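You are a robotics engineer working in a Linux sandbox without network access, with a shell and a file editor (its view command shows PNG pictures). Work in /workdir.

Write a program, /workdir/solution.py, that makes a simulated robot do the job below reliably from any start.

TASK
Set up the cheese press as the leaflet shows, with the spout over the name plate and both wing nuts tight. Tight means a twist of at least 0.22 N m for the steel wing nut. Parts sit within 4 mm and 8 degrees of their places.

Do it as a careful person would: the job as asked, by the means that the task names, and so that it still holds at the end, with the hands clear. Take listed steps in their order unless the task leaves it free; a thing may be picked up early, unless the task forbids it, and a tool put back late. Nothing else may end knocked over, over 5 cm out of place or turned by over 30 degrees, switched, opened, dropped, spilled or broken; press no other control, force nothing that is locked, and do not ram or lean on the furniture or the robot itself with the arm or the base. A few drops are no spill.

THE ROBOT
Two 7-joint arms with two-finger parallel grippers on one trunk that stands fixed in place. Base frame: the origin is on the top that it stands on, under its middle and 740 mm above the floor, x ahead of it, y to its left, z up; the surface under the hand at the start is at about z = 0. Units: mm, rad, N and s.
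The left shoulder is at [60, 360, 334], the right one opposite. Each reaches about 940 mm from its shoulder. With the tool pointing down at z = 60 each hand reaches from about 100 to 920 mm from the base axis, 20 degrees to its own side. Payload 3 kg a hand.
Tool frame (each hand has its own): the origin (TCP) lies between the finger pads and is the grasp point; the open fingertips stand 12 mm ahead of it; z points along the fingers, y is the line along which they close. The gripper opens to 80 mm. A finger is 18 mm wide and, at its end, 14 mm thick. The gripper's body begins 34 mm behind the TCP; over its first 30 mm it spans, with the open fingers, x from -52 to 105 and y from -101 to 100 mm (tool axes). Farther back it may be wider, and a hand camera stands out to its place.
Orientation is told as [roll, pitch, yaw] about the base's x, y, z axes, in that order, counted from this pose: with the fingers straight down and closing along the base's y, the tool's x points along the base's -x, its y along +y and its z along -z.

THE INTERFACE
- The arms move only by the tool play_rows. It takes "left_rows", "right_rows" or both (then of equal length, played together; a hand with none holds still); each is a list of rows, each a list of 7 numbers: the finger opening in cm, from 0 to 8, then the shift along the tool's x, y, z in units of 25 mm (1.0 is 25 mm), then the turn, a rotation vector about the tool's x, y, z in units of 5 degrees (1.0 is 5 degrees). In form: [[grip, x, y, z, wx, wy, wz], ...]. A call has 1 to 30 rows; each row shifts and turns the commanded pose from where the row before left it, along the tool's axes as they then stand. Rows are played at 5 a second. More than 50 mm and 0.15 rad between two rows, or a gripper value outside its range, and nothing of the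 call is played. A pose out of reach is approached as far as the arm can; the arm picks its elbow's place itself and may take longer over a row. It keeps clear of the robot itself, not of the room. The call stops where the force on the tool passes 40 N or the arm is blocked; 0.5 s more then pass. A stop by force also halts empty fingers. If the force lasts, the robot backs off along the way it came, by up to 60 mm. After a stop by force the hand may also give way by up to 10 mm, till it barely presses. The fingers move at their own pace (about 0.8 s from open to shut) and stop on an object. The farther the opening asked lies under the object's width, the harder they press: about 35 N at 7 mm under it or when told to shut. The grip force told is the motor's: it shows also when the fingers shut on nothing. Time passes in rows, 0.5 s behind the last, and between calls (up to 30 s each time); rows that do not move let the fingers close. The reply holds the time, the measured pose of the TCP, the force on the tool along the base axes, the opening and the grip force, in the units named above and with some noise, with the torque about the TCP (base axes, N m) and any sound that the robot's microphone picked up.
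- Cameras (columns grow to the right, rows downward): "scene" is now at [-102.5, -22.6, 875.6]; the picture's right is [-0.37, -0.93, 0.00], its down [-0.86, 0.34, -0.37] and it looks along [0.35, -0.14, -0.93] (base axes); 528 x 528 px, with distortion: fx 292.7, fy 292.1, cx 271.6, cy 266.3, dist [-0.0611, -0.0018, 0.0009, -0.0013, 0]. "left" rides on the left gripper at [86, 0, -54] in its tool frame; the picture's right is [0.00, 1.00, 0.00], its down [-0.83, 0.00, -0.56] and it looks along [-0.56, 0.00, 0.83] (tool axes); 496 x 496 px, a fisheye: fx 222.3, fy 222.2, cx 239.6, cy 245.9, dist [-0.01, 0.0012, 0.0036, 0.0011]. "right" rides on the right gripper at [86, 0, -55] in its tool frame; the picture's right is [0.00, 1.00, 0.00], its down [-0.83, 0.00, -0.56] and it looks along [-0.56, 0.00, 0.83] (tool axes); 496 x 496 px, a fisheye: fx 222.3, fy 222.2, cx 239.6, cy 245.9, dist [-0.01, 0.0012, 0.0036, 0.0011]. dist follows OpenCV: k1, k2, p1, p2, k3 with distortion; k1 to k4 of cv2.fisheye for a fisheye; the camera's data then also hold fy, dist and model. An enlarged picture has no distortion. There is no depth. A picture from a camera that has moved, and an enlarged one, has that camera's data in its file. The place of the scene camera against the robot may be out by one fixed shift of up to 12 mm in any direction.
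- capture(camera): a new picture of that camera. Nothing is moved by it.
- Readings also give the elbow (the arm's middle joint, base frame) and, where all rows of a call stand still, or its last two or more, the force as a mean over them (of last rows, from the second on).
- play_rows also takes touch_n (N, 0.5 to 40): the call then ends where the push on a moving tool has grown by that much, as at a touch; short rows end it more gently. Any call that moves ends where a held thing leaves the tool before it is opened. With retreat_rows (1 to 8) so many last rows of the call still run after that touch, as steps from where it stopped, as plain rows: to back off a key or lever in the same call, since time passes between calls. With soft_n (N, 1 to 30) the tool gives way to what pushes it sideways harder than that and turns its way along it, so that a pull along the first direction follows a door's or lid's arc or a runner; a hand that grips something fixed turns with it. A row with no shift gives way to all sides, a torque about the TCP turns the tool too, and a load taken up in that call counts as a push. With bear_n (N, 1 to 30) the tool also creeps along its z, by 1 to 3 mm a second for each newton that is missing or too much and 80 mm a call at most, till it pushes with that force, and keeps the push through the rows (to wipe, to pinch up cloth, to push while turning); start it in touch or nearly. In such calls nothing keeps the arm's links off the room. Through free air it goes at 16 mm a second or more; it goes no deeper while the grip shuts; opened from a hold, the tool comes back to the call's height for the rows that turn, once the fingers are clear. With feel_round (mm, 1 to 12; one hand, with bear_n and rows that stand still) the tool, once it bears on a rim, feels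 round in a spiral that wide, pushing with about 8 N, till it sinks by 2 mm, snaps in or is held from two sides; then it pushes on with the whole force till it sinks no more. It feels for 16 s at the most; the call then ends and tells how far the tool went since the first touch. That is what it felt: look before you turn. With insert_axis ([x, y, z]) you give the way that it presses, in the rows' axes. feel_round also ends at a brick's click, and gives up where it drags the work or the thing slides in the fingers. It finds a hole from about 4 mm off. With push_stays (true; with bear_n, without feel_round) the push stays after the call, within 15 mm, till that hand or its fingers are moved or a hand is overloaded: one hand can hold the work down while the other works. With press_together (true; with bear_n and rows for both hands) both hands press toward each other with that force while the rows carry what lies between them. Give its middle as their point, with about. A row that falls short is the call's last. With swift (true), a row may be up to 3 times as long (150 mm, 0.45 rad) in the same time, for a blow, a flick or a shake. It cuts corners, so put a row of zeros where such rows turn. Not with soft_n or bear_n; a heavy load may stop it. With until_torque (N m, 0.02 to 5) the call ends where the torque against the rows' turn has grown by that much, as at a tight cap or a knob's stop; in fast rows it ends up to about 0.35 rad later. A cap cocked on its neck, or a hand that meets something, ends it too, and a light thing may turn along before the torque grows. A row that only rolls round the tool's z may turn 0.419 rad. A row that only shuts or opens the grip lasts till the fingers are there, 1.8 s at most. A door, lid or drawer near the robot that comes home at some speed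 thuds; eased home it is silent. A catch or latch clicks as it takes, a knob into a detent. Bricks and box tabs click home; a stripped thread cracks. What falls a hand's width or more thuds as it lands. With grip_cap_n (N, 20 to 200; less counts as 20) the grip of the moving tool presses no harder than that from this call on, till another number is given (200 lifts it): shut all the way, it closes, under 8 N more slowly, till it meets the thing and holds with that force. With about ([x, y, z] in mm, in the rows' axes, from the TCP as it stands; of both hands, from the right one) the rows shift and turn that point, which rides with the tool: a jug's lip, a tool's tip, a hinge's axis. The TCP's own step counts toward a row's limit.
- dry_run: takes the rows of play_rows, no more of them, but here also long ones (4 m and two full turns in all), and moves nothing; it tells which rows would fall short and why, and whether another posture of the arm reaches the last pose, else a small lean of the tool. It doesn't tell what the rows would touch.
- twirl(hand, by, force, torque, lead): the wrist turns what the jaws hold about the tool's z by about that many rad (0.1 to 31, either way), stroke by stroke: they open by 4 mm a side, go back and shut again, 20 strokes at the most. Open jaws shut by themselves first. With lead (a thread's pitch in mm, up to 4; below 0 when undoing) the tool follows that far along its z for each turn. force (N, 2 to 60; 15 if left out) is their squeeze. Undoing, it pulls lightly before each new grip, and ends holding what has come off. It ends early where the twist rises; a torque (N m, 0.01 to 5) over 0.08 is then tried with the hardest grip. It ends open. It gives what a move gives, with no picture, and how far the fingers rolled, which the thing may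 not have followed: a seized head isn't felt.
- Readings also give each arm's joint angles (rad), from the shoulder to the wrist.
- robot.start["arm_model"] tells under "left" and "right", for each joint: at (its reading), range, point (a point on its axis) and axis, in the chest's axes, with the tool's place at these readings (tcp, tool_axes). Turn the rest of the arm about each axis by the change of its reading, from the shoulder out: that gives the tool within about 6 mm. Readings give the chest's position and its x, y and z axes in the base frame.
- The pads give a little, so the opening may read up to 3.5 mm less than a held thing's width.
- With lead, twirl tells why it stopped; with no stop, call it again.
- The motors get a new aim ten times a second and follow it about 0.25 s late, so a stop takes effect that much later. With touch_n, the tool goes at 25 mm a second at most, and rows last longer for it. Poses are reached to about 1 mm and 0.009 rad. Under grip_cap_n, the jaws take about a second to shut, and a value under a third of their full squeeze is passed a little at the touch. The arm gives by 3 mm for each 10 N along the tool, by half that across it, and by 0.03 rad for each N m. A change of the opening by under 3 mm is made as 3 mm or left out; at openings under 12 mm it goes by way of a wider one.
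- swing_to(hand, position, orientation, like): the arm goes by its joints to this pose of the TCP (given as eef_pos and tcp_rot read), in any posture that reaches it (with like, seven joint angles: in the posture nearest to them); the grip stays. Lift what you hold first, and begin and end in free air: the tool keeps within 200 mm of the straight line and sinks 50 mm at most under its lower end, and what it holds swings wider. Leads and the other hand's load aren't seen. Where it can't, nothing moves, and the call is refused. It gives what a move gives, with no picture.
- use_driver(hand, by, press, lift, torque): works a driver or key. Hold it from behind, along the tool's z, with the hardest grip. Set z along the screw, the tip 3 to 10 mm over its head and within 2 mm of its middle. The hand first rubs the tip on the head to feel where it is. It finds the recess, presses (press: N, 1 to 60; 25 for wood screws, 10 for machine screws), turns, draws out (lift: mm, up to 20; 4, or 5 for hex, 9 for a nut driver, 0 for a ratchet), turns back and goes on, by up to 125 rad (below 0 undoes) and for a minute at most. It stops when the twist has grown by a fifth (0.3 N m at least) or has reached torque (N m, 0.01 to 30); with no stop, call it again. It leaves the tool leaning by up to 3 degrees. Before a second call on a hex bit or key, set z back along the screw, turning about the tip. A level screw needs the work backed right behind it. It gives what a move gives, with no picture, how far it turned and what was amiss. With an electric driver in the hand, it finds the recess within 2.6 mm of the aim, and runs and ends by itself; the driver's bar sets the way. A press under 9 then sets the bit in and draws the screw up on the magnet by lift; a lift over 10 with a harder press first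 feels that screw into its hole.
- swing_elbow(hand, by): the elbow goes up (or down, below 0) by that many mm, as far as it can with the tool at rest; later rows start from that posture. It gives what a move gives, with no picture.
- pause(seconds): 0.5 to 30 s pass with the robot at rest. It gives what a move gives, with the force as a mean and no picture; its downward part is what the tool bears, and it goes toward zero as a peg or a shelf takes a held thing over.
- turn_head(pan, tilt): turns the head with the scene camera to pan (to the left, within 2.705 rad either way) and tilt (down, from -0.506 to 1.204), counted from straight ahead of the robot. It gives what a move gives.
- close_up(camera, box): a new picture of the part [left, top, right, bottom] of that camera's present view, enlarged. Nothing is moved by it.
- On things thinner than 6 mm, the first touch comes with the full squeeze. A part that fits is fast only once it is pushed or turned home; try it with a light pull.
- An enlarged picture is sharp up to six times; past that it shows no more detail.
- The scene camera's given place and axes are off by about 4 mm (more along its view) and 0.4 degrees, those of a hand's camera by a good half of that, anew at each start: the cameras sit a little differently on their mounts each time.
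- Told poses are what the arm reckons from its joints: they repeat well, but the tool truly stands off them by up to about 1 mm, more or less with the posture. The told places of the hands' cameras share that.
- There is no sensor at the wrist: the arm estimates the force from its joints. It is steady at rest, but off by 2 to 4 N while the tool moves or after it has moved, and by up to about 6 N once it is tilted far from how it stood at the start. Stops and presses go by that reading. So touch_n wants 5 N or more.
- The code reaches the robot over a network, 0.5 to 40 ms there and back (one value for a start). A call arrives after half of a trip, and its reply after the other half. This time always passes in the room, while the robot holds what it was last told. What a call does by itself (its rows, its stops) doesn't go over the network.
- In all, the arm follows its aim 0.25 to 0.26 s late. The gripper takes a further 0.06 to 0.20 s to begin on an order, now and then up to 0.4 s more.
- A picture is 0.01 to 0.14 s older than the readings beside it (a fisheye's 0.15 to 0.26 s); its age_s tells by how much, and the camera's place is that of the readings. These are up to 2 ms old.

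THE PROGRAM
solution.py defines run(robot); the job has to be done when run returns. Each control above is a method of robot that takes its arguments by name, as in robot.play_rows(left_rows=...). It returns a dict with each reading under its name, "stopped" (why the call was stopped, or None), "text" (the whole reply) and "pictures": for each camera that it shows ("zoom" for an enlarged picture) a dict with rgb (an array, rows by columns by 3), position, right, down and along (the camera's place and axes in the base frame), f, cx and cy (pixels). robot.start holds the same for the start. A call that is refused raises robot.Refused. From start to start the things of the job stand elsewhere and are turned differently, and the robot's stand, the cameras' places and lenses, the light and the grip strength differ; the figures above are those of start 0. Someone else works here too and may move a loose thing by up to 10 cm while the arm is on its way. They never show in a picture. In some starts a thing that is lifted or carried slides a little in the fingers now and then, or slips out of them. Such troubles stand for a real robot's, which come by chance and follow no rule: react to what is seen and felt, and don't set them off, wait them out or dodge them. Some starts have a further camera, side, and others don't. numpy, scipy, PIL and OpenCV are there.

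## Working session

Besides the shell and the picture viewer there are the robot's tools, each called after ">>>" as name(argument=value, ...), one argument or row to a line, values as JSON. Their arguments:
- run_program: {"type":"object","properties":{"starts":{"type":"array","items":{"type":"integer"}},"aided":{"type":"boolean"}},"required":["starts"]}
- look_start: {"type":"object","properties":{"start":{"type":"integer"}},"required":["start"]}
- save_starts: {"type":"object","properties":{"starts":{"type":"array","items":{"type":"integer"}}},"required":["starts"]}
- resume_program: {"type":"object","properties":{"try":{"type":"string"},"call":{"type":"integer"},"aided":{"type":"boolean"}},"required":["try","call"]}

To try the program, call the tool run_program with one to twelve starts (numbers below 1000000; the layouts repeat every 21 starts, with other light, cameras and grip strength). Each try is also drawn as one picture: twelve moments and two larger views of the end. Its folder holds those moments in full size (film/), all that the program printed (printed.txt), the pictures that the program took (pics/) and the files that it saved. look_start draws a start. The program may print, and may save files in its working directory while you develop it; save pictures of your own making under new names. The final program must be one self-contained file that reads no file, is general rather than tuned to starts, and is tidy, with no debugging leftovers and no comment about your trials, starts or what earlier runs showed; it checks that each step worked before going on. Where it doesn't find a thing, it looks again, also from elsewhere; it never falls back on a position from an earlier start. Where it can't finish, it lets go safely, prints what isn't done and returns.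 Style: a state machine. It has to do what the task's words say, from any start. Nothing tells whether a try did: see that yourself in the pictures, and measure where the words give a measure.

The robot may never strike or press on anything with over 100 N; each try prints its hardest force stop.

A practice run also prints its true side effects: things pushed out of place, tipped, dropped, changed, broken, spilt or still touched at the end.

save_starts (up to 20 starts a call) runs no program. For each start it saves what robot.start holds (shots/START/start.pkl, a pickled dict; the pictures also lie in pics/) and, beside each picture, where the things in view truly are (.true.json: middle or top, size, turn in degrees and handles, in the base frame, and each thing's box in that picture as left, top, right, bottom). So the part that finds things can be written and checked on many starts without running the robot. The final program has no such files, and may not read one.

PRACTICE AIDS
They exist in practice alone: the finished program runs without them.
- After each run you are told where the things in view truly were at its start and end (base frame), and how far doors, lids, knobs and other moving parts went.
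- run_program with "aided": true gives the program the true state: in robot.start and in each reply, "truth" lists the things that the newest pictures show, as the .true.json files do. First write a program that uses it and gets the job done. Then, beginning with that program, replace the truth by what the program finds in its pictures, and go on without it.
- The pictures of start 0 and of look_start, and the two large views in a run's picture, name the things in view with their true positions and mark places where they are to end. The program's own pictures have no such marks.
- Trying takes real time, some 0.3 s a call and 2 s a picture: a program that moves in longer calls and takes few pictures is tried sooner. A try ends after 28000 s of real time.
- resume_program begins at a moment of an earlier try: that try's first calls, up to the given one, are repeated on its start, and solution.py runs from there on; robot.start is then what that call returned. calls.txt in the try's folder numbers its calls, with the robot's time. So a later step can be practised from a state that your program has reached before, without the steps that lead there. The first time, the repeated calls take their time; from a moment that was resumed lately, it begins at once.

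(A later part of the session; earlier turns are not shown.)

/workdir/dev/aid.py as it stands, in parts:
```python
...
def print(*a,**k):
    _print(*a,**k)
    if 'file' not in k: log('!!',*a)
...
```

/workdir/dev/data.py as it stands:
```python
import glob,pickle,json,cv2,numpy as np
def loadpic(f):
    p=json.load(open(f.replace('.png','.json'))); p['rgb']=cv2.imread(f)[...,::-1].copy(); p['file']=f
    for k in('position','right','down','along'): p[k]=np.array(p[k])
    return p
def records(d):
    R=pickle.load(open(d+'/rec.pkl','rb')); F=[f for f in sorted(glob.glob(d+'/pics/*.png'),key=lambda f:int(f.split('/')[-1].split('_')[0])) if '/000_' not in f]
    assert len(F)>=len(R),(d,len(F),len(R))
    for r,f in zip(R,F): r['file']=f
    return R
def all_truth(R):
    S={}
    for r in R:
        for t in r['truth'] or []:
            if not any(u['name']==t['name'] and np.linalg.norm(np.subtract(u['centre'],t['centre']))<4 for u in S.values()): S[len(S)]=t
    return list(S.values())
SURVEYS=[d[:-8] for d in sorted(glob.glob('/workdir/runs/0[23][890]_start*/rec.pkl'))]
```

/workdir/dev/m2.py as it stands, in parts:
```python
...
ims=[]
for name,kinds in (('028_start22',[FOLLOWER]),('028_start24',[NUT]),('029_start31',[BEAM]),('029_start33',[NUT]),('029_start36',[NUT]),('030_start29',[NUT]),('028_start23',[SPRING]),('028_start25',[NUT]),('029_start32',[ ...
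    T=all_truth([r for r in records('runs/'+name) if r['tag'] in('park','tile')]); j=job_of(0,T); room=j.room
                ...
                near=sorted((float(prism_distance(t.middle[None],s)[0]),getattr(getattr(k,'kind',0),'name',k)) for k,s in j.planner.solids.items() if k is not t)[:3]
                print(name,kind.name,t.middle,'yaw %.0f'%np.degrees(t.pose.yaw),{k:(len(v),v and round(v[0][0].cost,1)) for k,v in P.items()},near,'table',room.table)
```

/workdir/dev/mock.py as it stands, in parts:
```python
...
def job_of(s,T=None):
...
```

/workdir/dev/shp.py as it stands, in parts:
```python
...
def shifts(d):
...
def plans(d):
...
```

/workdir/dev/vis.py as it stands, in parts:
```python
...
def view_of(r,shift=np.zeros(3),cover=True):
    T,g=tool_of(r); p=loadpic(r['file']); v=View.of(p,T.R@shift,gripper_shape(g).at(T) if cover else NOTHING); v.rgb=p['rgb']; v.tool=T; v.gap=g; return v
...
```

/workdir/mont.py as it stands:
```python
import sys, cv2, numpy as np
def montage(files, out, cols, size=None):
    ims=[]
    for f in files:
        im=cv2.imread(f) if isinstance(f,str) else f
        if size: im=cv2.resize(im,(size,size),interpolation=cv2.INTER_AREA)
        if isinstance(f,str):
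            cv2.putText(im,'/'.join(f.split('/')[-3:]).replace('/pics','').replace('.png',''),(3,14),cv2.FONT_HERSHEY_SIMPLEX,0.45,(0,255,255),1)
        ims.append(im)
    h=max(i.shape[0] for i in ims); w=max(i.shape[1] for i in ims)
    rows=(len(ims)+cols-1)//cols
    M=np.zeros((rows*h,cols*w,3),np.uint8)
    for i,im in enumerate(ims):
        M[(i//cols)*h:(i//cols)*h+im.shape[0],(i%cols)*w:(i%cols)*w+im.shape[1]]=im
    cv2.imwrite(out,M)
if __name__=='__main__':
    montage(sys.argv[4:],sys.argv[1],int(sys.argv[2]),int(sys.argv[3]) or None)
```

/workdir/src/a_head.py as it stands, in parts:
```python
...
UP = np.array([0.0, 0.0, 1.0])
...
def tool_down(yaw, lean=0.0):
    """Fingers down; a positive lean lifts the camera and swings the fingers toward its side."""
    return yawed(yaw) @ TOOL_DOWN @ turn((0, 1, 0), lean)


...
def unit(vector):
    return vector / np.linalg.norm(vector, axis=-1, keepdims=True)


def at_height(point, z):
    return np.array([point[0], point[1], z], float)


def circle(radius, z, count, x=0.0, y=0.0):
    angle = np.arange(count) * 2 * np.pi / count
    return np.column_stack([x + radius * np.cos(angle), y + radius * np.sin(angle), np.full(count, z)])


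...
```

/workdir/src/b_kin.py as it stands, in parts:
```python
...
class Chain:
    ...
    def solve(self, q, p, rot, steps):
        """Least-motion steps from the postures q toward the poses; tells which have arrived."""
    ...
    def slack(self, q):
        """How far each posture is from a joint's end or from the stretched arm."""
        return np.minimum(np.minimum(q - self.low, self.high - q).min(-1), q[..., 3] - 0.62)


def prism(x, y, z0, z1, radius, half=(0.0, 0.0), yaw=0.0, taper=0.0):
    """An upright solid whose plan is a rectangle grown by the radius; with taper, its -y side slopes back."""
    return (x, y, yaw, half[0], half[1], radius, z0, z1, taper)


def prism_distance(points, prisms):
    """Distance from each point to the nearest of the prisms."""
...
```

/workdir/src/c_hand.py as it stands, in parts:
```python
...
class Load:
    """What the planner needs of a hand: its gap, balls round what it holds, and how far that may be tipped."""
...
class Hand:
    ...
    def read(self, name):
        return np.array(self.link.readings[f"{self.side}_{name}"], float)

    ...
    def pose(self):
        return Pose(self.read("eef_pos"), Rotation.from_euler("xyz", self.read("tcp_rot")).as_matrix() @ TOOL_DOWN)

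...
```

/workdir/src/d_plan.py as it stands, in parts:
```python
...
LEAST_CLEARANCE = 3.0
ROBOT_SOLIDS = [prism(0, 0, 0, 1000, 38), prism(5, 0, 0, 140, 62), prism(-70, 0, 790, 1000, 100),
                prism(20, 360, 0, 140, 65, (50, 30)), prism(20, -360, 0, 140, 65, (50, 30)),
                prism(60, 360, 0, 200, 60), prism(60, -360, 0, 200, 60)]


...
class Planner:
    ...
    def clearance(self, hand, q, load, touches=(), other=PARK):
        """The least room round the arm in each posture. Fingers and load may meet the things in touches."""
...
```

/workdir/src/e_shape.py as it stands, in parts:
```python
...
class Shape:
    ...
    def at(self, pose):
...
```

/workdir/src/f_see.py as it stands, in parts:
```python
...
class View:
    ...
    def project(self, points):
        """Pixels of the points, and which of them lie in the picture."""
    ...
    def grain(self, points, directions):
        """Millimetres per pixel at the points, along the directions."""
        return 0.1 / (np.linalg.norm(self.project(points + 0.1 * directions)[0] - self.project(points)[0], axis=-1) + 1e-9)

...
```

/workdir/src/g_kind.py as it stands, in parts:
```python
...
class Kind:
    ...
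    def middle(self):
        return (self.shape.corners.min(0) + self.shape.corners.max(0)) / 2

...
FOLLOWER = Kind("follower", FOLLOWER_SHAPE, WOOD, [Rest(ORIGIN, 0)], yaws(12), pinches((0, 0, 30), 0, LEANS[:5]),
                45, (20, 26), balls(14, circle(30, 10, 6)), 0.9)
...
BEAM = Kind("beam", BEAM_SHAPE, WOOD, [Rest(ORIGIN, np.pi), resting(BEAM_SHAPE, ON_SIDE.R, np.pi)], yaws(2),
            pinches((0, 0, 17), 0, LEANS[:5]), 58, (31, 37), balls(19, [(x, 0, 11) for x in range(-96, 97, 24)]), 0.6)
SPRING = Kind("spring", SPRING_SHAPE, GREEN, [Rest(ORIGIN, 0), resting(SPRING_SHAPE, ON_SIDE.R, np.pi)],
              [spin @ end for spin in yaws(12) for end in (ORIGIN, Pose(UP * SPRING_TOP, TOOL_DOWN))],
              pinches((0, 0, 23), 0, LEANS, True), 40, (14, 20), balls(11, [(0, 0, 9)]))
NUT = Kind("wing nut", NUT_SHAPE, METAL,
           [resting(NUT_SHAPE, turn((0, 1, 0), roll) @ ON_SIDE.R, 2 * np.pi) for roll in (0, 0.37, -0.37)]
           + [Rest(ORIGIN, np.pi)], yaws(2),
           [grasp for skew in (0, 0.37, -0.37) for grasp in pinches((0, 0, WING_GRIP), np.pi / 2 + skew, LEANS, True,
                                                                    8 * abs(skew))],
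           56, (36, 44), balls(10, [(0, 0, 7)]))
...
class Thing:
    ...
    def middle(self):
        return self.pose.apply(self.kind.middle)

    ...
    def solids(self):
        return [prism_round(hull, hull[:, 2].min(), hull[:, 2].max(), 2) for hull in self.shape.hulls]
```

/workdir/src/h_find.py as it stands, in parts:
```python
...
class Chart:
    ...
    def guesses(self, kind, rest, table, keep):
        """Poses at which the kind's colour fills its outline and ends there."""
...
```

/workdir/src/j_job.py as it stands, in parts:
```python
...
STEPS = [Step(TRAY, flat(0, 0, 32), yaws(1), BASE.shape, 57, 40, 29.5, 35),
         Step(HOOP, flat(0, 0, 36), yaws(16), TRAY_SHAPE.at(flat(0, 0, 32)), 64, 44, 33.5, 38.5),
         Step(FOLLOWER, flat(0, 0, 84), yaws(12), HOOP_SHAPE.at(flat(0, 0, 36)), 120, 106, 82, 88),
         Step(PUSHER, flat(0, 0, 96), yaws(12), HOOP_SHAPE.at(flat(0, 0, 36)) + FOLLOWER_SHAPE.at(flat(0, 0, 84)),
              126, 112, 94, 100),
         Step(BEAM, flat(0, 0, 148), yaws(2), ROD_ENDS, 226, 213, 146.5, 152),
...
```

```bash
cd /workdir; cat dev/old/feas.py dev/old/feas2.py dev/old/feas3.py; ls -t pics | head -30
```

```text
import pickle,sys,json,glob
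exec(''.join(open(f'/workdir/src/{n}.py').read() for n in('a_head','b_kin','c_hand','d_plan'))+open('/workdir/dev/aid.py').read())
sys.path.insert(0,'/workdir'); from lay import things
class FR:
    def __init__(s,st): s.start=st
def mock(s):
    st=pickle.load(open(f'/workdir/shots/{s}/start.pkl','rb'))
    for h in('left','right'): st[h+'_joint angles']=PARK.tolist()
    link,L,R,pl=setup(FR(st),0); T=things(s); pl.solids=true_solids(T)
    b=true_things(T,'press base')[0]; B=flat(*b['centre'][:2],0,np.radians(b['yaw']))
    hp=st['head pan, tilt']; lf=true_things(T,'canning jar')
    shift={-730:0,-530:200,-330:400}
    ys=[j['centre'][1]+730 for j in lf if j['centre'][0]==620]+[j['centre'][1]-280 for j in lf if j['centre'][0]==690]
    pl.solids['walls']=[prism(1275,0,0,2000,0,(500,2000)),prism(0,1650+(ys[0] if ys else 400),0,2000,0,(2000,1000))]
    return L,R,pl,T,B
Y=np.arange(12)*np.pi/6
def best(rs):
    d={}
    for r in rs: d.setdefault(r.index,r)
    return d
def combo(pl,hands,G,picks,puts,gap,key,touch,hover,pen):
    out=[]
    for h in hands:
        W=[(i,P@g) for i,g in enumerate(G) for P in picks]; V=[(i,P@g) for i,g in enumerate(G) for P in puts]
        a=pl.reaches(h,[[w,w.shifted(UP*90)] for i,w in W],gap,touches=(key,'table')); b=pl.reaches(h,[[w,w.shifted(UP*hover)] for i,w in V],gap,touches=touch)
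        A={};Bb={}
        for r in a: A.setdefault(W[r.index][0],r)
        for r in b: Bb.setdefault(V[r.index][0],r)
        c=[(A[i].cost+Bb[i].cost+pen[i],i) for i in A if i in Bb]
        if c:
            cc,i=min(c); out.append('%s %4.1f(%2d,%2d|%.1f)'%(h.side[0],cc,A[i].clearance,Bb[i].clearance,pen[i]))
        else: out.append('%s ---%s%s         '%(h.side[0],'P' if A else '-','D' if Bb else '-'))
    return ' '.join(out)
if __name__=='__main__':
  for s in range(20):
    L,R,pl,T,B=mock(s); S=pl.solids; H=(L,R); line=[]
    leans=(0,.3,-.3,.55); pen=[0,1,1.1,2.5]
    def one(name,G,pen,sym,z,gap,touch,hover,off=0,at=(0,)):
        for t,x in zip(true_things(T,name),at):
            P=flat(*t['centre'][:2],0,np.radians(t['yaw']))@flat(0,off); key=key_of(S,name,P.p)
            picks=[P@flat(0,0,0,a) for a in (sym if name!='press beam' else [0])]; puts=[B@flat(x,0,z,a) for a in sym]
            line.append(name.split()[-1][:4]+' '+combo(pl,H,G,picks,puts,gap,key,touch,hover,pen)); del S[key]
    GG=[(Pose(np.array([65*np.cos(a),65*np.sin(a),19.]),tool_down(a+f,l)),p) for a in np.radians(np.r_[-65:246:15]) for f in(np.pi/2,-np.pi/2) for l,p in zip(leans,pen)]
    one('drip tray',[g for g,p in GG],[p for g,p in GG],[0],24,16,('board',),230,14)
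    GG=[(Pose(np.array([0,44.5,72.]),tool_down(f,l)),p) for f in(0,np.pi) for l,p in zip(leans,pen)]
    one('curd hoop',[g for g,p in GG],[p for g,p in GG],np.arange(24)*np.pi/12,26,16,('board',),230)
    one('follower disc',[Pose(UP*30,tool_down(0,l)) for l in leans],pen,np.arange(24)*np.pi/12,78,45,(),170)
    one('pusher block',[Pose(UP*42,tool_down(0,l)) for l in leans],pen,np.arange(24)*np.pi/12,93,70,(),150)
    one('press beam',[Pose(UP*17,tool_down(f,l)) for f in(0,np.pi) for l in(.3,.5,0,-.3)],[0,1,0,1]*2,[0,np.pi],145,60,(),90)
    one('press spring',[Pose(UP*29,tool_down(0,l)) for l in leans],pen,Y,167,40,('rods',),80,at=(88,-88))
    print(s,'\n  '+'\n  '.join(' | '.join(line[i:i+4]) for i in (0,4)),flush=True)
exec(open('/workdir/dev/feas.py').read().split("if __name__")[0]+open('/workdir/dev/nutx.py').read())
Y=np.arange(24)*np.pi/12
for s in map(int,sys.argv[1:]):
    L,R,pl,T,B=mock(s); S=pl.solids
    for k in list(S):
        if k.startswith(('drip','curd','foll','push','press')): del S[k]
    S['stack']=[prism(*B.p[:2],0,52,67),prism(*B.p[:2],0,111,47)]; S['beam']=[prism(*B.p[:2],100,174,1,BEAM_HALF,B.yaw)]
    AF=[(a,f) for a in(45,62,75,90) for f in(1,-1)]+[(110,1),(110,-1)]
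    G=[nutgrip(np.radians(a),f,4*(90-a)/45) for a,f in AF]
    def show(h,poses,gap,touch,hover):
        W=[(i,P@g) for i,g in enumerate(G) for P in poses]; A={}
        for r in pl.reaches(h,[[w,w.shifted(UP*hover)] for i,w in W],gap,touches=touch): A.setdefault(W[r.index][0],r)
        return h.side[0]+':'+' '.join('%2d'%min(99,A[i].clearance) if i in A else ' .' for i in range(len(G)))
    for t in true_things(T,'steel wing nut'):
        N=flat(*t['centre'][:2],0,np.radians(t['yaw']))@Pose(np.array([0,11.5,8.5]),turn((1,0,0),np.pi/2))
        print(s,'nut',*[show(h,[N],56,(key_of(S,'steel',N.p),'table'),70) for h in(L,R)],t['centre'][:2],t['yaw'])
    for x in(-88,88): print(s,'rod',*[show(h,[B@flat(x,0,209,a) for a in Y],56,('rods','beam'),40) for h in(L,R)])
exec(open('/workdir/dev/feas.py').read().split("if __name__")[0]+open('/workdir/dev/nutx.py').read())
Y=np.arange(24)*np.pi/12
for s in map(int,sys.argv[1:]):
    L,R,pl,T,B=mock(s); S=pl.solids
    for k in list(S):
        if k.startswith(('drip','curd','foll','push','press')): del S[k]
    S['stack']=[prism(*B.p[:2],0,52,67),prism(*B.p[:2],0,111,47)]; S['beam']=[prism(*B.p[:2],100,174,1,BEAM_HALF,B.yaw)]
    for t in true_things(T,'steel wing nut'):
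        N=flat(*t['centre'][:2],0,np.radians(t['yaw']))
        W=[(i%12,N@Pose(np.array([0,0,8.5]),tool_down(a,l))@Pose(-np.array([-4*l/.78,0,7.5]),np.eye(3))) for i,a in enumerate(Y) for l in(0,.26,-.26,.52,-.48,.78)]
        out=[]
        for h in(L,R):
            A={}
            for r in pl.reaches(h,[[w,w.shifted(UP*70)] for i,w in W],50,touches=(key_of(S,'steel',N.p),'table')): A[W[r.index][0]]=max(A.get(W[r.index][0],0),r.clearance)
            out.append(h.side[0]+':'+' '.join('%2d'%min(99,A[i]) if i in A else ' .' for i in range(12)))
        print('%2d'%s,*out,t['centre'][:2],t['yaw'])
m1.png
m2.png
lay.png
```

```bash
cd /workdir; cat > dev/m3.py <<'EOF'
from mock import *
from data import *
rng=np.random.default_rng(0)
for name,kind,xy,z in (('028_start22',FOLLOWER,(53,-178),30),('028_start24',NUT,(200,-295),15),('029_start31',BEAM,(183,-508),17),('029_start33',NUT,(128,35),15),('029_start36',NUT,(84,158),15),('030_start29',NUT,(155,-245),15),('028_start23',SPRING,(14,-191),28),('028_start25',NUT,(214,-365),15),('029_start32',NUT,(178,-283),15),('029_start34',SPRING,(111,-460),28),('029_start34',NUT,(240,-321),15),('029_start37',BEAM,(203,-326),17)):
    T=all_truth([r for r in records('runs/'+name) if r['tag'] in('park','tile')]); j=job_of(0,T); room=j.room
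    order=[s.kind for s in STEPS]
    room.loose=[t for t in room.loose if order.index(t.kind)>=order.index(kind)]
    j.planner.solids=room.solids(); t=min(room.loose,key=lambda t:np.hypot(*(t.middle[:2]-xy)))
    print(name,kind.name,xy,'yaw %.0f'%np.degrees(t.pose.yaw))
    L=(-.8,-.55,-.3,0,.3,.55,.8); Y=np.arange(24)*np.pi/12
    for h in j.hands:
        R=np.array([tool_down(y,l) for l in L for y in Y]); P=np.tile(np.array([*xy,z],float),(len(R),1))
        q,idx=h.chain.guesses(P,R); n=len(q)
        i2=np.repeat(np.arange(len(R)),30); q2=rng.uniform(h.chain.low+.3,h.chain.high-.3,(len(i2),7)); q2[:,3]=rng.uniform(1.5,3,len(i2)); q2[:,1]=rng.uniform(-.8,1.3,len(i2))
        q=np.vstack([q,q2]); idx=np.r_[idx,i2]
        q,g=h.chain.solve(q,P[idx],R[idx],25); g&=h.chain.slack(q)>.04
        c=np.full(len(q),-99.); 
        if g.any(): c[g]=j.planner.clearance(h,q[g],Load(kind.opening),(t,'table'))
        for nm,m in (('seeds',np.arange(len(q))<n),('all',np.ones(len(q),bool))):
            B=np.full(len(R),-99.); np.maximum.at(B,idx[m],c[m]); B=B.reshape(len(L),24)
            if B.max()>0: print('  ',h.side[0],nm[:3],' | '.join(''.join('.' if v<0 else 'o' if v<3 else str(min(9,int(v/3))) for v in row) for row in B))
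        k=c.argmax()
        if c[k]>0: print('      best',c[k].round(),q[k])
EOF
cd dev; OMP_NUM_THREADS=1 python3 m3.py
```

```text
028_start22 follower (53, -178) yaw -121
   l see ........................ | ........................ | ........................ | ........................ | ........................ | ..1..................... | ..2.....................
   l all ........................ | ........................ | ........................ | ........................ | ........................ | ..1..1.................. | ..2.....................
      best 8.0 [0.5  0.92 0.95 2.29 0.8  0.13 0.9 ]
   r see ........................ | .................1...... | ...............25....... | ...............2982o2... | ...2o................... | ..1..1.................. | ..2.....................
   r all ........................ | .................1...... | ...............25....... | ...............2982o2... | ...2o................... | ..1..1.................. | ..2.....................
      best 29.0 [ 1.47  0.26 -0.07  2.85 -2.68 -0.04 -0.11]
028_start24 wing nut (200, -295) yaw -141
   l see ........................ | ..........oooooooo...... | ..........o355575....... | ...........433341....... | ....1.................o. | o.o251................42 | 333333.................3
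   l all ........................ | ..........oooooooo...... | ..........1765695....... | ...........433341....... | ....1.................o. | o.o251................42 | 333333.................3
      best 28.0 [-2.61 -1.13 -2.3   1.73 -0.9   0.59 -0.6 ]
   r see ........................ | ..........oo.oo.oo...... | ..........1999995....... | ...........433341....... | ....1.................1. | o.o251................42 | 333333...............o33
   r all ........................ | ..........oooooooo...... | ..........1999995....... | ...........433341....... | ....1.................1. | o.o251................42 | 333333...............o33
      best 28.0 [ 0.48  0.5  -0.22  2.68 -2.76 -0.29 -0.37]
029_start31 beam (183, -508) yaw 3
   r see ........................ | .....1111.1...1......... | ....o677467433.......... | 81...299766981...28o...1 | 75.....2..o2....o6751o26 | 221.............25552532 | ................2242.2o.
   r all ........................ | .....1111.1...1......... | ....o677467433.......... | 81...299766981...28o...1 | 75.....2..o2....o6751o26 | 221.............25552532 | ................2242.2o.
      best 29.0 [-1.07  0.33 -0.02  2.81 -2.65 -0.01 -0.27]
029_start33 wing nut (128, 35) yaw -29
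   l see ........................ | .........ooooooooo...... | ..........4878785....... | ....o......22222o....... | ....1.................2. | ...141...............o41 | 333333...............333
   l all ........................ | .........ooooooooo...... | ..........4878785....... | ....o......22222o....... | ....1.................2. | ...141...............o41 | 333333...............333
      best 25.0 [ 1.02  0.58 -0.03  2.4  -2.26 -0.39  0.4 ]
   r see ........................ | .........ooooooooo...... | ..........47............ | ....o......11111o....... | ......................2. | ...141...............o41 | 333333...............333
   r all ........................ | .........ooooooooo...... | ..........4765785....... | ....o......22222o....... | ......................2. | ...141...............o41 | 333333...............333
      best 24.0 [ 0.11  0.91  1.03  2.43 -1.01  0.82 -1.93]
029_start36 wing nut (84, 158) yaw -21
   l see ........................ | ..........ooo........... | .14.....1.23o...4....1.. | ..21..498311..266....311 | o...44..43...14434..1.23 | 1.....................25 | 2.....................23
   l all ........................ | ..........ooo........... | .14...1o1.23o...4....1.. | ..21..498311..266....311 | o...44..43...144343o1.23 | 1.....................25 | 2.....................23
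      best 29.0 [ 1.29  0.34 -0.04  2.77 -2.64 -0.03 -0.56]
   r see ........................ | ..........ooo........... | ........................ | ........................ | .................2...... | 1.....................25 | 2.....................23
   r all ........................ | ..........ooo........... | ......1...23o........... | ..oo..o.o..o..o......ooo | .................2231... | 1.....................25 | 2.....................23
      best 17.0 [0.72 0.72 0.67 2.28 0.43 0.31 1.12]
030_start29 wing nut (155, -245) yaw 98
   l all ........................ | ........................ | .................o...... | ........................ | ........................ | ........................ | ........................
      best 0.0 [ 1.26  0.7   0.17  2.1   0.27  0.08 -0.72]
   r see ........................ | .............o.......... | ............o3o.ooo..... | ........................ | ........................ | ........................ | ........................
   r all ........................ | .............o.......... | ............o3o.ooo..... | ........................ | ........................ | ........................ | ........................
      best 9.0 [ 0.66  0.48 -0.17  2.76 -2.51 -0.25 -0.41]
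028_start23 spring (14, -191) yaw -29
   l all ........................ | ................2....... | ....................1... | ........................ | ........................ | ....1................... | ........................
      best 6.0 [ 0.61  0.96  0.79  2.12 -2.03  0.17  0.96]
   r see ........................ | .....................2.. | ........................ | ................14342... | ........................ | .........2.............. | ........................
   r all ........................ | ...............o2....2.. | ........................ | ................14342... | ........................ | ....o....2.............. | ........................
      best 15.0 [ 1.52  0.25  0.02  2.9  -2.52  0.01 -0.4 ]
028_start25 wing nut (214, -365) yaw 95
   l see ........................ | ........................ | .............ooo........ | ........................ | ........................ | ........................ | ........................
   l all ........................ | ........................ | .............ooo........ | ........................ | ........................ | ........................ | ........................
      best 2.0 [ 0.87  1.19  0.64  1.25 -0.38  0.87 -1.47]
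   r see ........................ | .........o..o........... | .........1..21oo........ | ...........1465......... | ...1.................1.. | o....................2.. | ....................1...
   r all ........................ | .........oo.o........... | .........1..21oo........ | ...........1465......... | ...1.................1.. | o....................2.. | ....................1...
      best 20.0 [-0.3   0.31  0.07  2.89 -2.81  0.06 -0.83]
029_start32 wing nut (178, -283) yaw -90
   l see ........................ | ...........oooo..o...... | ...........o33334....... | ........................ | ........................ | .....1.................. | 333333................o3
   l all ........................ | ...........oooo..o...... | ...........133334....... | ........................ | ........................ | .....1.................. | 333333................o3
      best 12.0 [ 0.89  0.85  0.45  1.9  -0.37  0.27 -0.58]
   r see ........................ | ...........oooo..o...... | ...........133334....... | ........................ | ........................ | .....1.................. | 333333................o3
   r all ........................ | ...........oooo..o...... | ...........133334....... | ........................ | ........................ | .....1.................. | 333333................o3
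      best 12.0 [ 1.34  0.56 -0.84  2.87 -2.09 -0.31 -1.59]
029_start34 spring (111, -460) yaw 96
029_start34 wing nut (240, -321) yaw -15
   l see ........................ | ..........ooooooooo..... | ........3699865682...... | ....5o..156655665o..154. | 3353.2..............3694 | 88875.o...............99 | 3333331.................
   l all ........................ | ..........ooooooooo..... | .......o3699865682...... | ....5o..157755665o..154. | 3353o2..............3794 | 88875.o...............99 | 3333331.................
      best 29.0 [ 0.68  1.28  0.87  1.27 -0.68  1.11 -1.88]
   r see ........................ | .......oooooooooooo..... | ...o...o3899999992....2. | ...45o..159999995o..154. | 336992....33...2...o3894 | 888785o............15999 | 3333331............23333
   r all ........................ | .......oooooooooooo..... | ...o...o3899999992....2. | ...45o..159999995o..154. | 336992....33...2...o3894 | 888785o............15999 | 3333331............23333
      best 32.0 [-0.03  0.33  0.02  2.83 -2.67  0.01  0.04]
029_start37 beam (203, -326) yaw -61
   l see ........................ | ..........1111111....... | ...........13456........ | ........................ | ........................ | ..o3..................2. | 22422..................2
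   l all ........................ | ..........1111111....... | ...........16566........ | ...........o.o.o........ | ........................ | ..o31.................2. | 22422..................2
      best 19.0 [ 0.53  1.3   0.98  1.53 -0.94  0.81 -0.91]
   r see ........................ | ..........111.111....... | ..........377776........ | ...........23231........ | ........................ | ..o31.................2. | 22422..................2
   r all ........................ | ..........111.111....... | ..........377776........ | ...........23231........ | ........................ | ..o31.................2. | 22422..................2
      best 24.0 [ 0.12  0.49  0.4   2.76  2.44 -0.3   0.69]
```

```bash
cd /workdir; cat > dev/m4.py <<'EOF'
from shp import *
ims=[]
for name,xy in (('029_start34',(111,-460)),('028_start23',(14,-191)),('030_start29',(155,-245)),('028_start25',(214,-365))):
    V,T=plans('runs/'+name); v=V[1]
    c=v.project(np.array([*xy,0.]))[0]; im=v.rgb[...,::-1].copy()
    th=np.linspace(0,2*np.pi,200)
    g=np.stack(np.meshgrid(np.arange(-100,400,1.),np.arange(-700,0,1.)),-1).reshape(-1,2); g=np.column_stack([g,np.full(len(g),10)])
    d=prism_distance(g,ROBOT_SOLIDS); e=g[np.abs(d)<.4]; e[:,2]=0
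    for p in v.project(e)[0].astype(int)[::3]: cv2.circle(im,tuple(map(int,p)),0,(0,0,255),-1)
    cv2.circle(im,tuple(map(int,c)),20,(0,255,0),1)
    ims.append(cv2.resize(cv2.getRectSubPix(im,(380,380),(190.,float(v.project(np.array([0,-340.,0]))[0][1]))),(500,500),interpolation=cv2.INTER_CUBIC))
cv2.imwrite('pics/m1.png',np.vstack([np.hstack(ims[:2]),np.hstack(ims[2:])]))
EOF
cd dev; python3 m4.py
```

```text
(no output)
```

View /workdir/pics/m1.png

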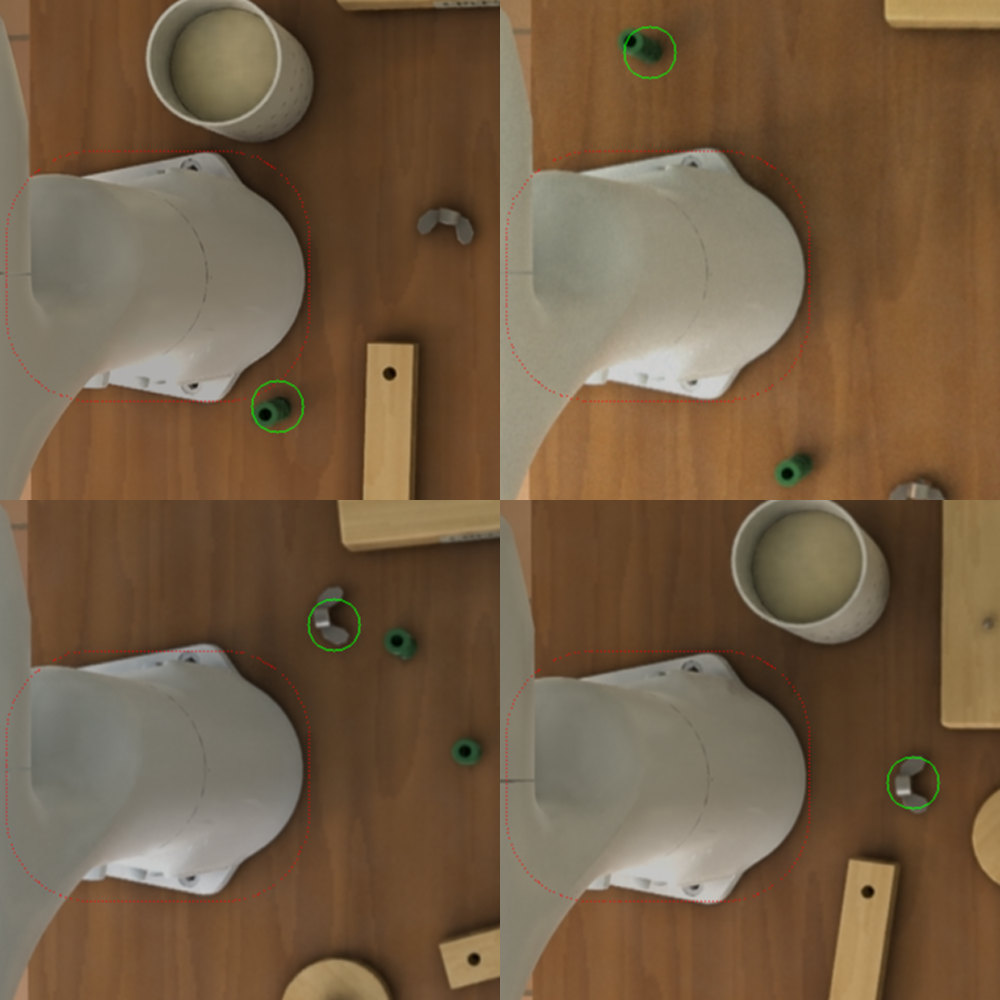

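```bash
cd /workdir; python3 - <<'EOF'
def sub(f,a,b,n=1):
    s=open(f).read(); assert s.count(a)>=1,(f,a); open(f,'w').write(s.replace(a,b,n))
sub('src/d_plan.py','''prism(-70, 0, 790, 1000, 100),
                prism(20, 360, 0, 140, 65, (50, 30)), prism(20, -360, 0, 140, 65, (50, 30)),
                prism(60, 360, 0, 200, 60), prism(60, -360, 0, 200, 60)]''','''prism(-70, 0, 790, 1000, 100),
                *(solid for y in (-360, 360) for solid in (
                    prism(-8, y, 0, 24, 12, (77, 83)), prism(-20, y, 0, 120, 20, (55, 50)),
                    prism(60, y, 0, 45, 72), prism(60, y, 0, 95, 66), prism(60, y, 0, 200, 58)))]''')
EOF
cd dev;  OMP_NUM_THREADS=1 python3 m3.py | grep -v " see "; cd ..; python3 - <<'EOF'
import sys; sys.path.insert(0,'/workdir')
from mont import montage
import cv2,numpy as np
ims=[cv2.imread(f'/workdir/shots/{s}/pics/000_scene.png') for s in (13,8)]
cv2.imwrite('/workdir/pics/m1.png',np.hstack([cv2.resize(i[200:528,100:528],None,fx=1.6,fy=1.6,interpolation=cv2.INTER_CUBIC) for i in ims]))
EOF
```

```text
028_start22 follower (53, -178) yaw -121
   l all ........................ | o..........o.4.......... | 1....................... | ........................ | ..o..................... | 351..1.................o | o22.........o...........
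      best 16.0 [0.79 0.7  0.68 2.25 0.43 0.32 1.19]
   r all ........................ | o..........o.4...1...... | 1o33.....3o124225......2 | 13561..o57311359982o2731 | 24225......21o36o....3o1 | 351..1......o..........o | o22.........o...........
      best 29.0 [ 1.47  0.26 -0.07  2.85 -2.68 -0.04 -0.11]
028_start24 wing nut (200, -295) yaw -141
   l all ........................ | .........oooooooooo..... | ..........47656996o..... | ....12....o5565442....o3 | 1...56o...............o3 | 8776992..............o77 | 3333333................3
      best 30.0 [ 0.75  0.95  0.58  1.81 -0.61  0.36 -0.45]
   r all ........................ | .........oooooooooo..... | ..........49999996o..... | ....12....o7999992....o3 | 1..o56o...............46 | 8884992..............o77 | 3333333..............233
      best 31.0 [ 0.09  0.31  0.1   2.9  -2.73  0.07 -0.22]
029_start31 beam (183, -508) yaw 3
   r all ........................ | ..1..1111.1...11111..... | 334o1777467433644772..o4 | 975569997669975569973259 | 77644777..16744677774677 | 22242o1.....222455552532 | ...21..........22242.2o.
      best 29.0 [-0.41  0.31 -0.12  2.87  2.35  0.05 -2.88]
029_start33 wing nut (128, 35) yaw -29
   l all ........................ | .........ooooooooo...... | ..........4878785....... | ....o......22222o....... | ....1.................2. | ...141...............o41 | 333333...............333
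      best 25.0 [ 1.02  0.58 -0.03  2.4  -2.26 -0.39  0.4 ]
   r all ........................ | .........ooooooooo...... | ..........4765785....... | ....o......22222o....... | ......................2. | ...141...............o41 | 333333...............333
      best 24.0 [ 0.11  0.91  1.03  2.43 -1.01  0.82 -1.93]
029_start36 wing nut (84, 158) yaw -21
   l all ........................ | ..........oooooo.....ooo | .35...1o1.23855794..142o | 5771..498312578997558312 | 855766..952o.374343o1.23 | 84344....431..........25 | 33....................23
      best 32.0 [ 0.94  0.32  0.15  2.86 -2.25  0.06  0.97]
   r all ........................ | ..........oooooo......oo | ......1...23651......... | o.oo..o.o..o.oo....ooooo | .51..............2231... | 8434......11..........25 | 33....................23
      best 26.0 [0.74 0.73 0.64 2.2  0.25 0.5  1.05]
030_start29 wing nut (155, -245) yaw 98
   l all ........................ | ........................ | .................o...... | ........................ | ........................ | ........................ | ........................
      best 0.0 [ 1.26  0.7   0.17  2.1   0.27  0.08 -0.72]
   r all ........................ | .............o.......... | ............o3o.ooo3.... | 1.....2.....1587755..... | o3...o33................ | .o1..................... | ........................
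      best 25.0 [ 0.52  0.3   0.11  2.92 -2.75  0.08 -0.29]
028_start23 spring (14, -191) yaw -29
   l all ........................ | .............o..2....... | ..............o.....131. | ........................ | ..1o......1............. | .o..1................... | .1.........o............
      best 10.0 [-0.07 -1.6   1.86  2.15  1.72  1.05  0.12]
   r all ........................ | .............ooo2....2o. | ..............28......1. | ..o2.....3....o5953453.. | ..27......1.....3....... | .o..o....2o............. | .1.........o............
      best 30.0 [ 1.45  0.25  0.06  2.91 -2.45  0.02 -0.24]
028_start25 wing nut (214, -365) yaw 95
   l all ........................ | ........................ | .............ooo........ | ........................ | ..2.1................... | ........................ | ........................
      best 6.0 [ 0.82  1.18  0.67  1.34 -0.47  0.75  1.98]
   r all ........................ | ........ooo.o........... | ........31..21oo........ | ...4.....o.14654.....o.. | ..321...............31.. | o...................42.. | ...................o3...
      best 21.0 [-0.3   0.31  0.07  2.89 -2.81  0.06 -0.83]
029_start32 wing nut (178, -283) yaw -90
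   l all ........................ | ..........ooooo..oo..... | ...........4657777o..... | ........................ | o....3o................o | 6433573...............o7 | 333333................23
      best 23.0 [ 0.9   0.88  0.4   2.02 -0.34 -0.15 -3.52]
   r all ........................ | ..........ooooo..oo..... | ...........4999777o..... | .....1.....o655563.....o | o....3o................4 | 7434683...............o7 | 3333333...............23
      best 28.0 [ 0.36  0.47 -0.18  2.78 -2.53 -0.24 -0.43]
029_start34 spring (111, -460) yaw 96
   r all ........................ | ........1431............ | ........111............. | ........................ | ........................ | .......................1 | ....................1331
      best 13.0 [-1.16  0.62  0.33  2.67  2.67 -0.49  0.43]
029_start34 wing nut (240, -321) yaw -15
   l all ........................ | ..........ooooooooo..... | .......o36998656894213.. | o...65223677556665223675 | 8653o64213..........3799 | 88875.2...............99 | 33333332................
      best 29.0 [ 0.66  1.41  1.05  1.16 -0.9   1.3   1.08]
   r all ........................ | ......ooooooooooooo...o. | ...462135999999999421381 | o.2895223799999995223795 | 879999421385...762135999 | 8887885...1.......o37999 | 33333332..........o33333
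      best 32.0 [ 0.56  0.32 -0.06  2.85  2.54  0.03 -3.09]
029_start37 beam (203, -326) yaw -61
   l all ........................ | ..........11111111...... | ...........165676....... | ....1.....1o.o.oo....... | ....6..................1 | 545552................25 | 224222.................2
      best 24.0 [-2.63 -1.29 -2.17  1.58 -1.05  0.74 -0.57]
   r all ........................ | ..........111.1111...... | .........17777776....... | ....2.....4877782.....3. | ...16................161 | 536552...............225 | 224222.................2
      best 26.0 [ 0.55  0.29 -0.09  2.92  2.78  0.07  0.03]
```

View /workdir/pics/m1.png

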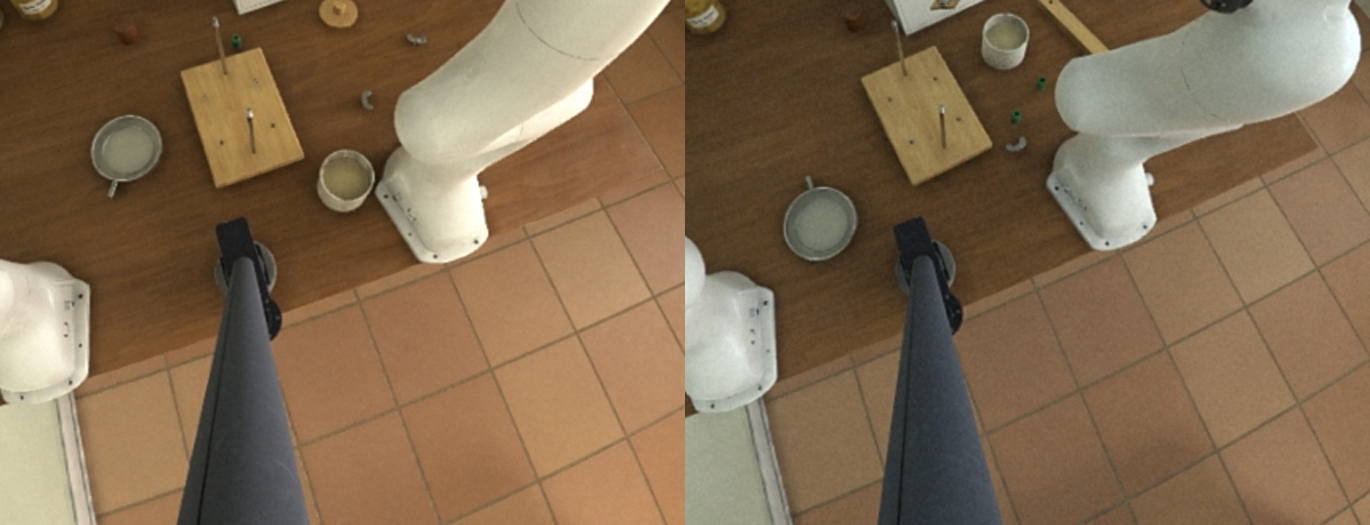

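```bash
cd /workdir; cat > dev/m5.py <<'EOF'
from shp import *
d='runs/029_start40'; R=records(d); ims=[]
for cam in('left','right'):
    r=[r for r in R if r['cam']==cam and r['tag']=='park'][0]; v=view_of(r,shifts(d)[cam]); k=3
    im=cv2.resize(v.rgb[...,::-1],None,fx=k,fy=k,interpolation=cv2.INTER_CUBIC)
    side=unit(np.cross(UP,at_height(v.camera.p,0)))
    for z in range(0,700,100):
        for rr,c in((25,(0,255,0)),(38,(0,0,255))):
            for s in(1,-1):
                p=(v.project(side*s*rr+UP*z)[0]+.5)*k-.5; cv2.circle(im,tuple(map(int,p)),2,c,-1)
    c=v.project(UP*300)[0]*k
    ims.append(cv2.getRectSubPix(im,(600,500),tuple(map(float,c))))
cv2.imwrite('pics/m1.png',np.hstack(ims))
EOF
cat > dev/m6.py <<'EOF'
from mock import *
from data import *
for name in('029_start40','030_start39','029_start32'):
    T=all_truth([r for r in records('runs/'+name) if r['tag'] in('park','tile')]); j=job_of(0,T); room=j.room; room.loose=[]
    room.placed=[Thing(s.kind,room.base.pose@s.seat,1,True) for s in STEPS]; j.planner.solids=room.solids()
    for nut in room.placed[-2:]:
        print(name,nut.pose.p)
        for h in j.hands:
            R=np.array([tool_down(y) for y in np.arange(36)*np.pi/18]); P=np.tile(at_height(nut.pose.p,223),(36,1))
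            q,idx=h.chain.guesses(P,R); q,g=h.chain.solve(q,P[idx],R[idx],25); g&=h.chain.slack(q)>.04
            c=np.full(len(q),-99.); c[g]=j.planner.clearance(h,q[g],Load(54),('rods',*room.placed)); B=np.full(36,-99.); np.maximum.at(B,idx,c)
            print('  ',h.side[0],B.round().astype(int))
EOF
cd dev; python3 m5.py; python3 m6.py
```

```text
029_start40 [134.85  -3.73 209.  ]
   l [-23 -17 -11 -22 -36  21   6  -6 -11 -14 -10  -2  11  25  25  25  23  18  16  16  19  23  25  21   6  -6 -11 -14 -10  -2  11  25  21   5  -9 -20]
   r [-23 -17  -5  10  25  21   6  -6 -11 -14 -10  -2  11  25  25  24  19  17  17  20  22  25  25  21   6  -6 -11 -14 -10  -2  11  25 -30 -17  -9 -20]
029_start40 [303.15  47.73 209.  ]
   l [25 25 25 25 25 25 23 19 25 25 25 25 25 25 25 25 25 25 25 25 25 25 25 25 23 25 25 25 25 25 25 25 25 25 25 25]
   r [25 25 25 25 25 25 25 25 25 25 25 25 24 19 21 25 25 25 25 25 25 25 25 25 25 25 25 25 25 14 16 18 21 25 25 25]
030_start39 [ 146. -178.  209.]
   l [ -6  -6 -20 -41 -69 -79 -45 -35 -20  -6  -6 -18 -29 -39 -43 -38 -29 -17  -6  -6  -6  -6  -6  -6  -6  -6  -6  -6  -6 -18 -29 -39 -43 -38 -29 -17]
   r [-99 -99 -99 -99 -99 -99 -99 -99 -99 -99 -99 -99 -99 -99 -99 -99 -99 -99 -99 -99 -99 -99 -99 -99 -99 -99 -99 -99 -99 -99 -99 -99 -99 -99 -99 -99]
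030_start39 [ 322. -178.  209.]
   l [25 25 25 25 21 17 16 25 25 25 25 25 25 25 25 25 25 25 25 25 25 25 21 22 25 25 25 25 25 25 25 25 25 25 25 25]
   r [25 25 25 25 25 25 25 25 25 25 25 25 25 25 25 25 25 25 25 25 25 25 25 25 25 25 25 25 25 25 25 25 25 25 25 25]
029_start32 [285.79 -18.14 209.  ]
   l [25 25 25 25 21 18 16 15 25 25 25 25 25 25 25 25 25 25 25 25 25 25 21 20 24 25 25 25 25 25 25 25 25 25 25 25]
   r [25 25 25 25 25 25 25 25 25 25 25 25 24 20 25 25 25 25 25 25 25 25 25 25 25 25 25 25 25 16 17 20 25 25 25 25]
029_start32 [110.21  -5.86 209.  ]
   l [-47 -35 -19 -27 -52   1 -14 -28 -35 -38 -33 -20  -5   9  13  13  13  13  13  13  13  13  13   1 -14 -28 -35 -38 -33 -20  -5   9   4 -13 -29 -43]
   r [-47 -35 -19  -3  13   1 -14 -28 -35 -38 -33 -20  -5   9  13  13  13  13  13  13  13  13  13   1 -14 -28 -35 -38 -33 -20  -5   9   4 -17 -29 -43]
```

View /workdir/pics/m1.png

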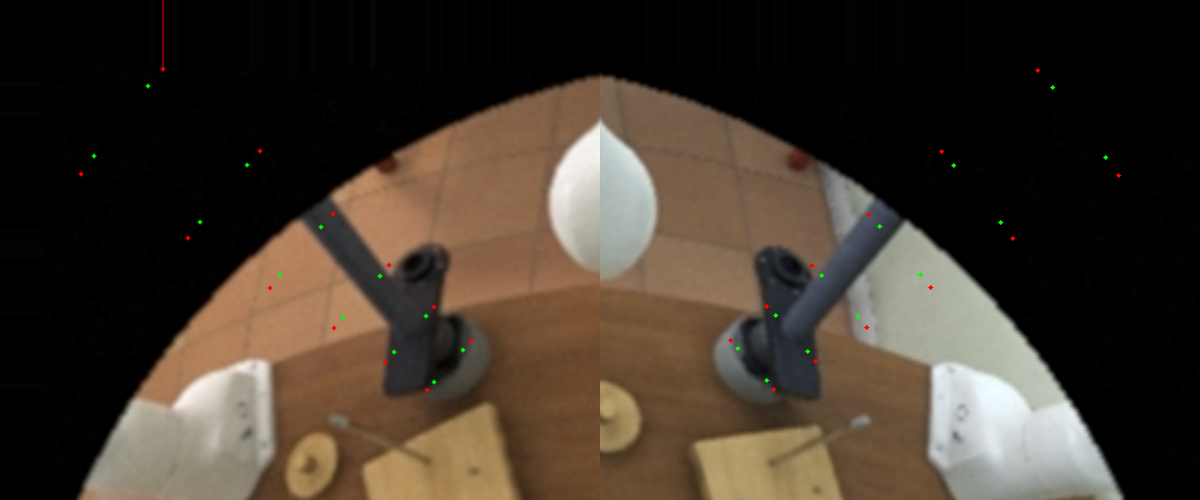

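```bash
cd /workdir; cat > dev/m5.py <<'EOF'
from shp import *
from scipy.optimize import least_squares
d='runs/029_start40'; R=records(d); ims=[]
for cam,pts in(('left',[(318,210),(360,270),(398,325),(405,393),(425,250),(410,372)]),('right',[(287,212),(240,268),(197,325),(198,393),(178,252)])):
    r=[r for r in R if r['cam']==cam and r['tag']=='park'][0]; v=view_of(r,shifts(d)[cam]); k=3
    c=v.project(UP*300)[0]*k
    for p in pts:
        px=(np.array(p)-(299.5,249.5)+c+.5)/k-.5
        s=least_squares(lambda a:v.project(np.array([a[0],0,a[1]]))[0]-px,[0,100.]); P=np.array([s.x[0],0,s.x[1]])
        print(cam,p,P.round(),'mm/px',v.grain(P,unit(np.cross(UP,v.camera.p-P)))/k)
EOF
cd dev; python3 m5.py; cd ..; grep -rh "fall short\|itself\|own" runs/0[01]*/printed.txt | cut -c1-330 | sort | uniq -c | sort -rn | head -20
```

```text
left (318, 210) [-49.   0. 290.] mm/px 0.8190932282310411
left (360, 270) [-26.   0. 210.] mm/px 0.9053192943960777
left (398, 325) [ -0.   0. 126.] mm/px 1.0005075881158845
left (405, 393) [69.  0. 96.] mm/px 1.0211002420635127
left (425, 250) [-115.    0.   94.] mm/px 1.0799136926743451
left (410, 372) [42.  0. 90.] mm/px 1.0352779735006878
right (287, 212) [-44.   0. 294.] mm/px 0.8148328193118087
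right (240, 268) [-28.   0. 208.] mm/px 0.9108306018316186
right (197, 325) [ -5.   0. 114.] mm/px 1.020806324571746
right (198, 393) [ 71.   0. 100.] mm/px 1.0193319849863225
right (178, 252) [-110.    0.   98.] mm/px 1.0765608647018914
      1 {'stopped': None, 'text': "right hand would fall short: row 1 (row 1: the arm would meet the robot's body; short by 224.0 mm and 0.0 rad; no clear posture reaches the last pose from here)", 'right hand would fall short': "row 1 (row 1: the arm would meet the robot's body; short by 224.0 mm and 0.0 rad; no clear posture reaches t
      1 {'position': array([-102.5,  -22.6,  875.6]), 'right': array([-0.3665, -0.9304,  0.    ]), 'down': array([-0.863 ,  0.3399, -0.3738]), 'along': array([ 0.3478, -0.137 , -0.9275]), 'f': 1042.7, 'cx': 250.2, 'cy': 747.5, 'age_s': 0.057, 'rgb': (528, 528, 3)}
      1 3.56 times; it has an f, cx and cy of its own
      1     transfer(link,pl,'follower disc',P,[Pose(UP*30,tool_down(0,l)) for l in(0,.3)],[0,1],sym(P),sym(B@flat(0,0,88)),45,(),170,balls(circle(30,10,6),14),90,20)
      1     transfer(link,pl,'follower disc',P,[Pose(UP*30,tool_down(0,l)) for l in(0,.3)],[0,1],sym(P),sym(B@flat(0,0,78)),45,(),170,balls(circle(30,10,6),14),90,10)
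```

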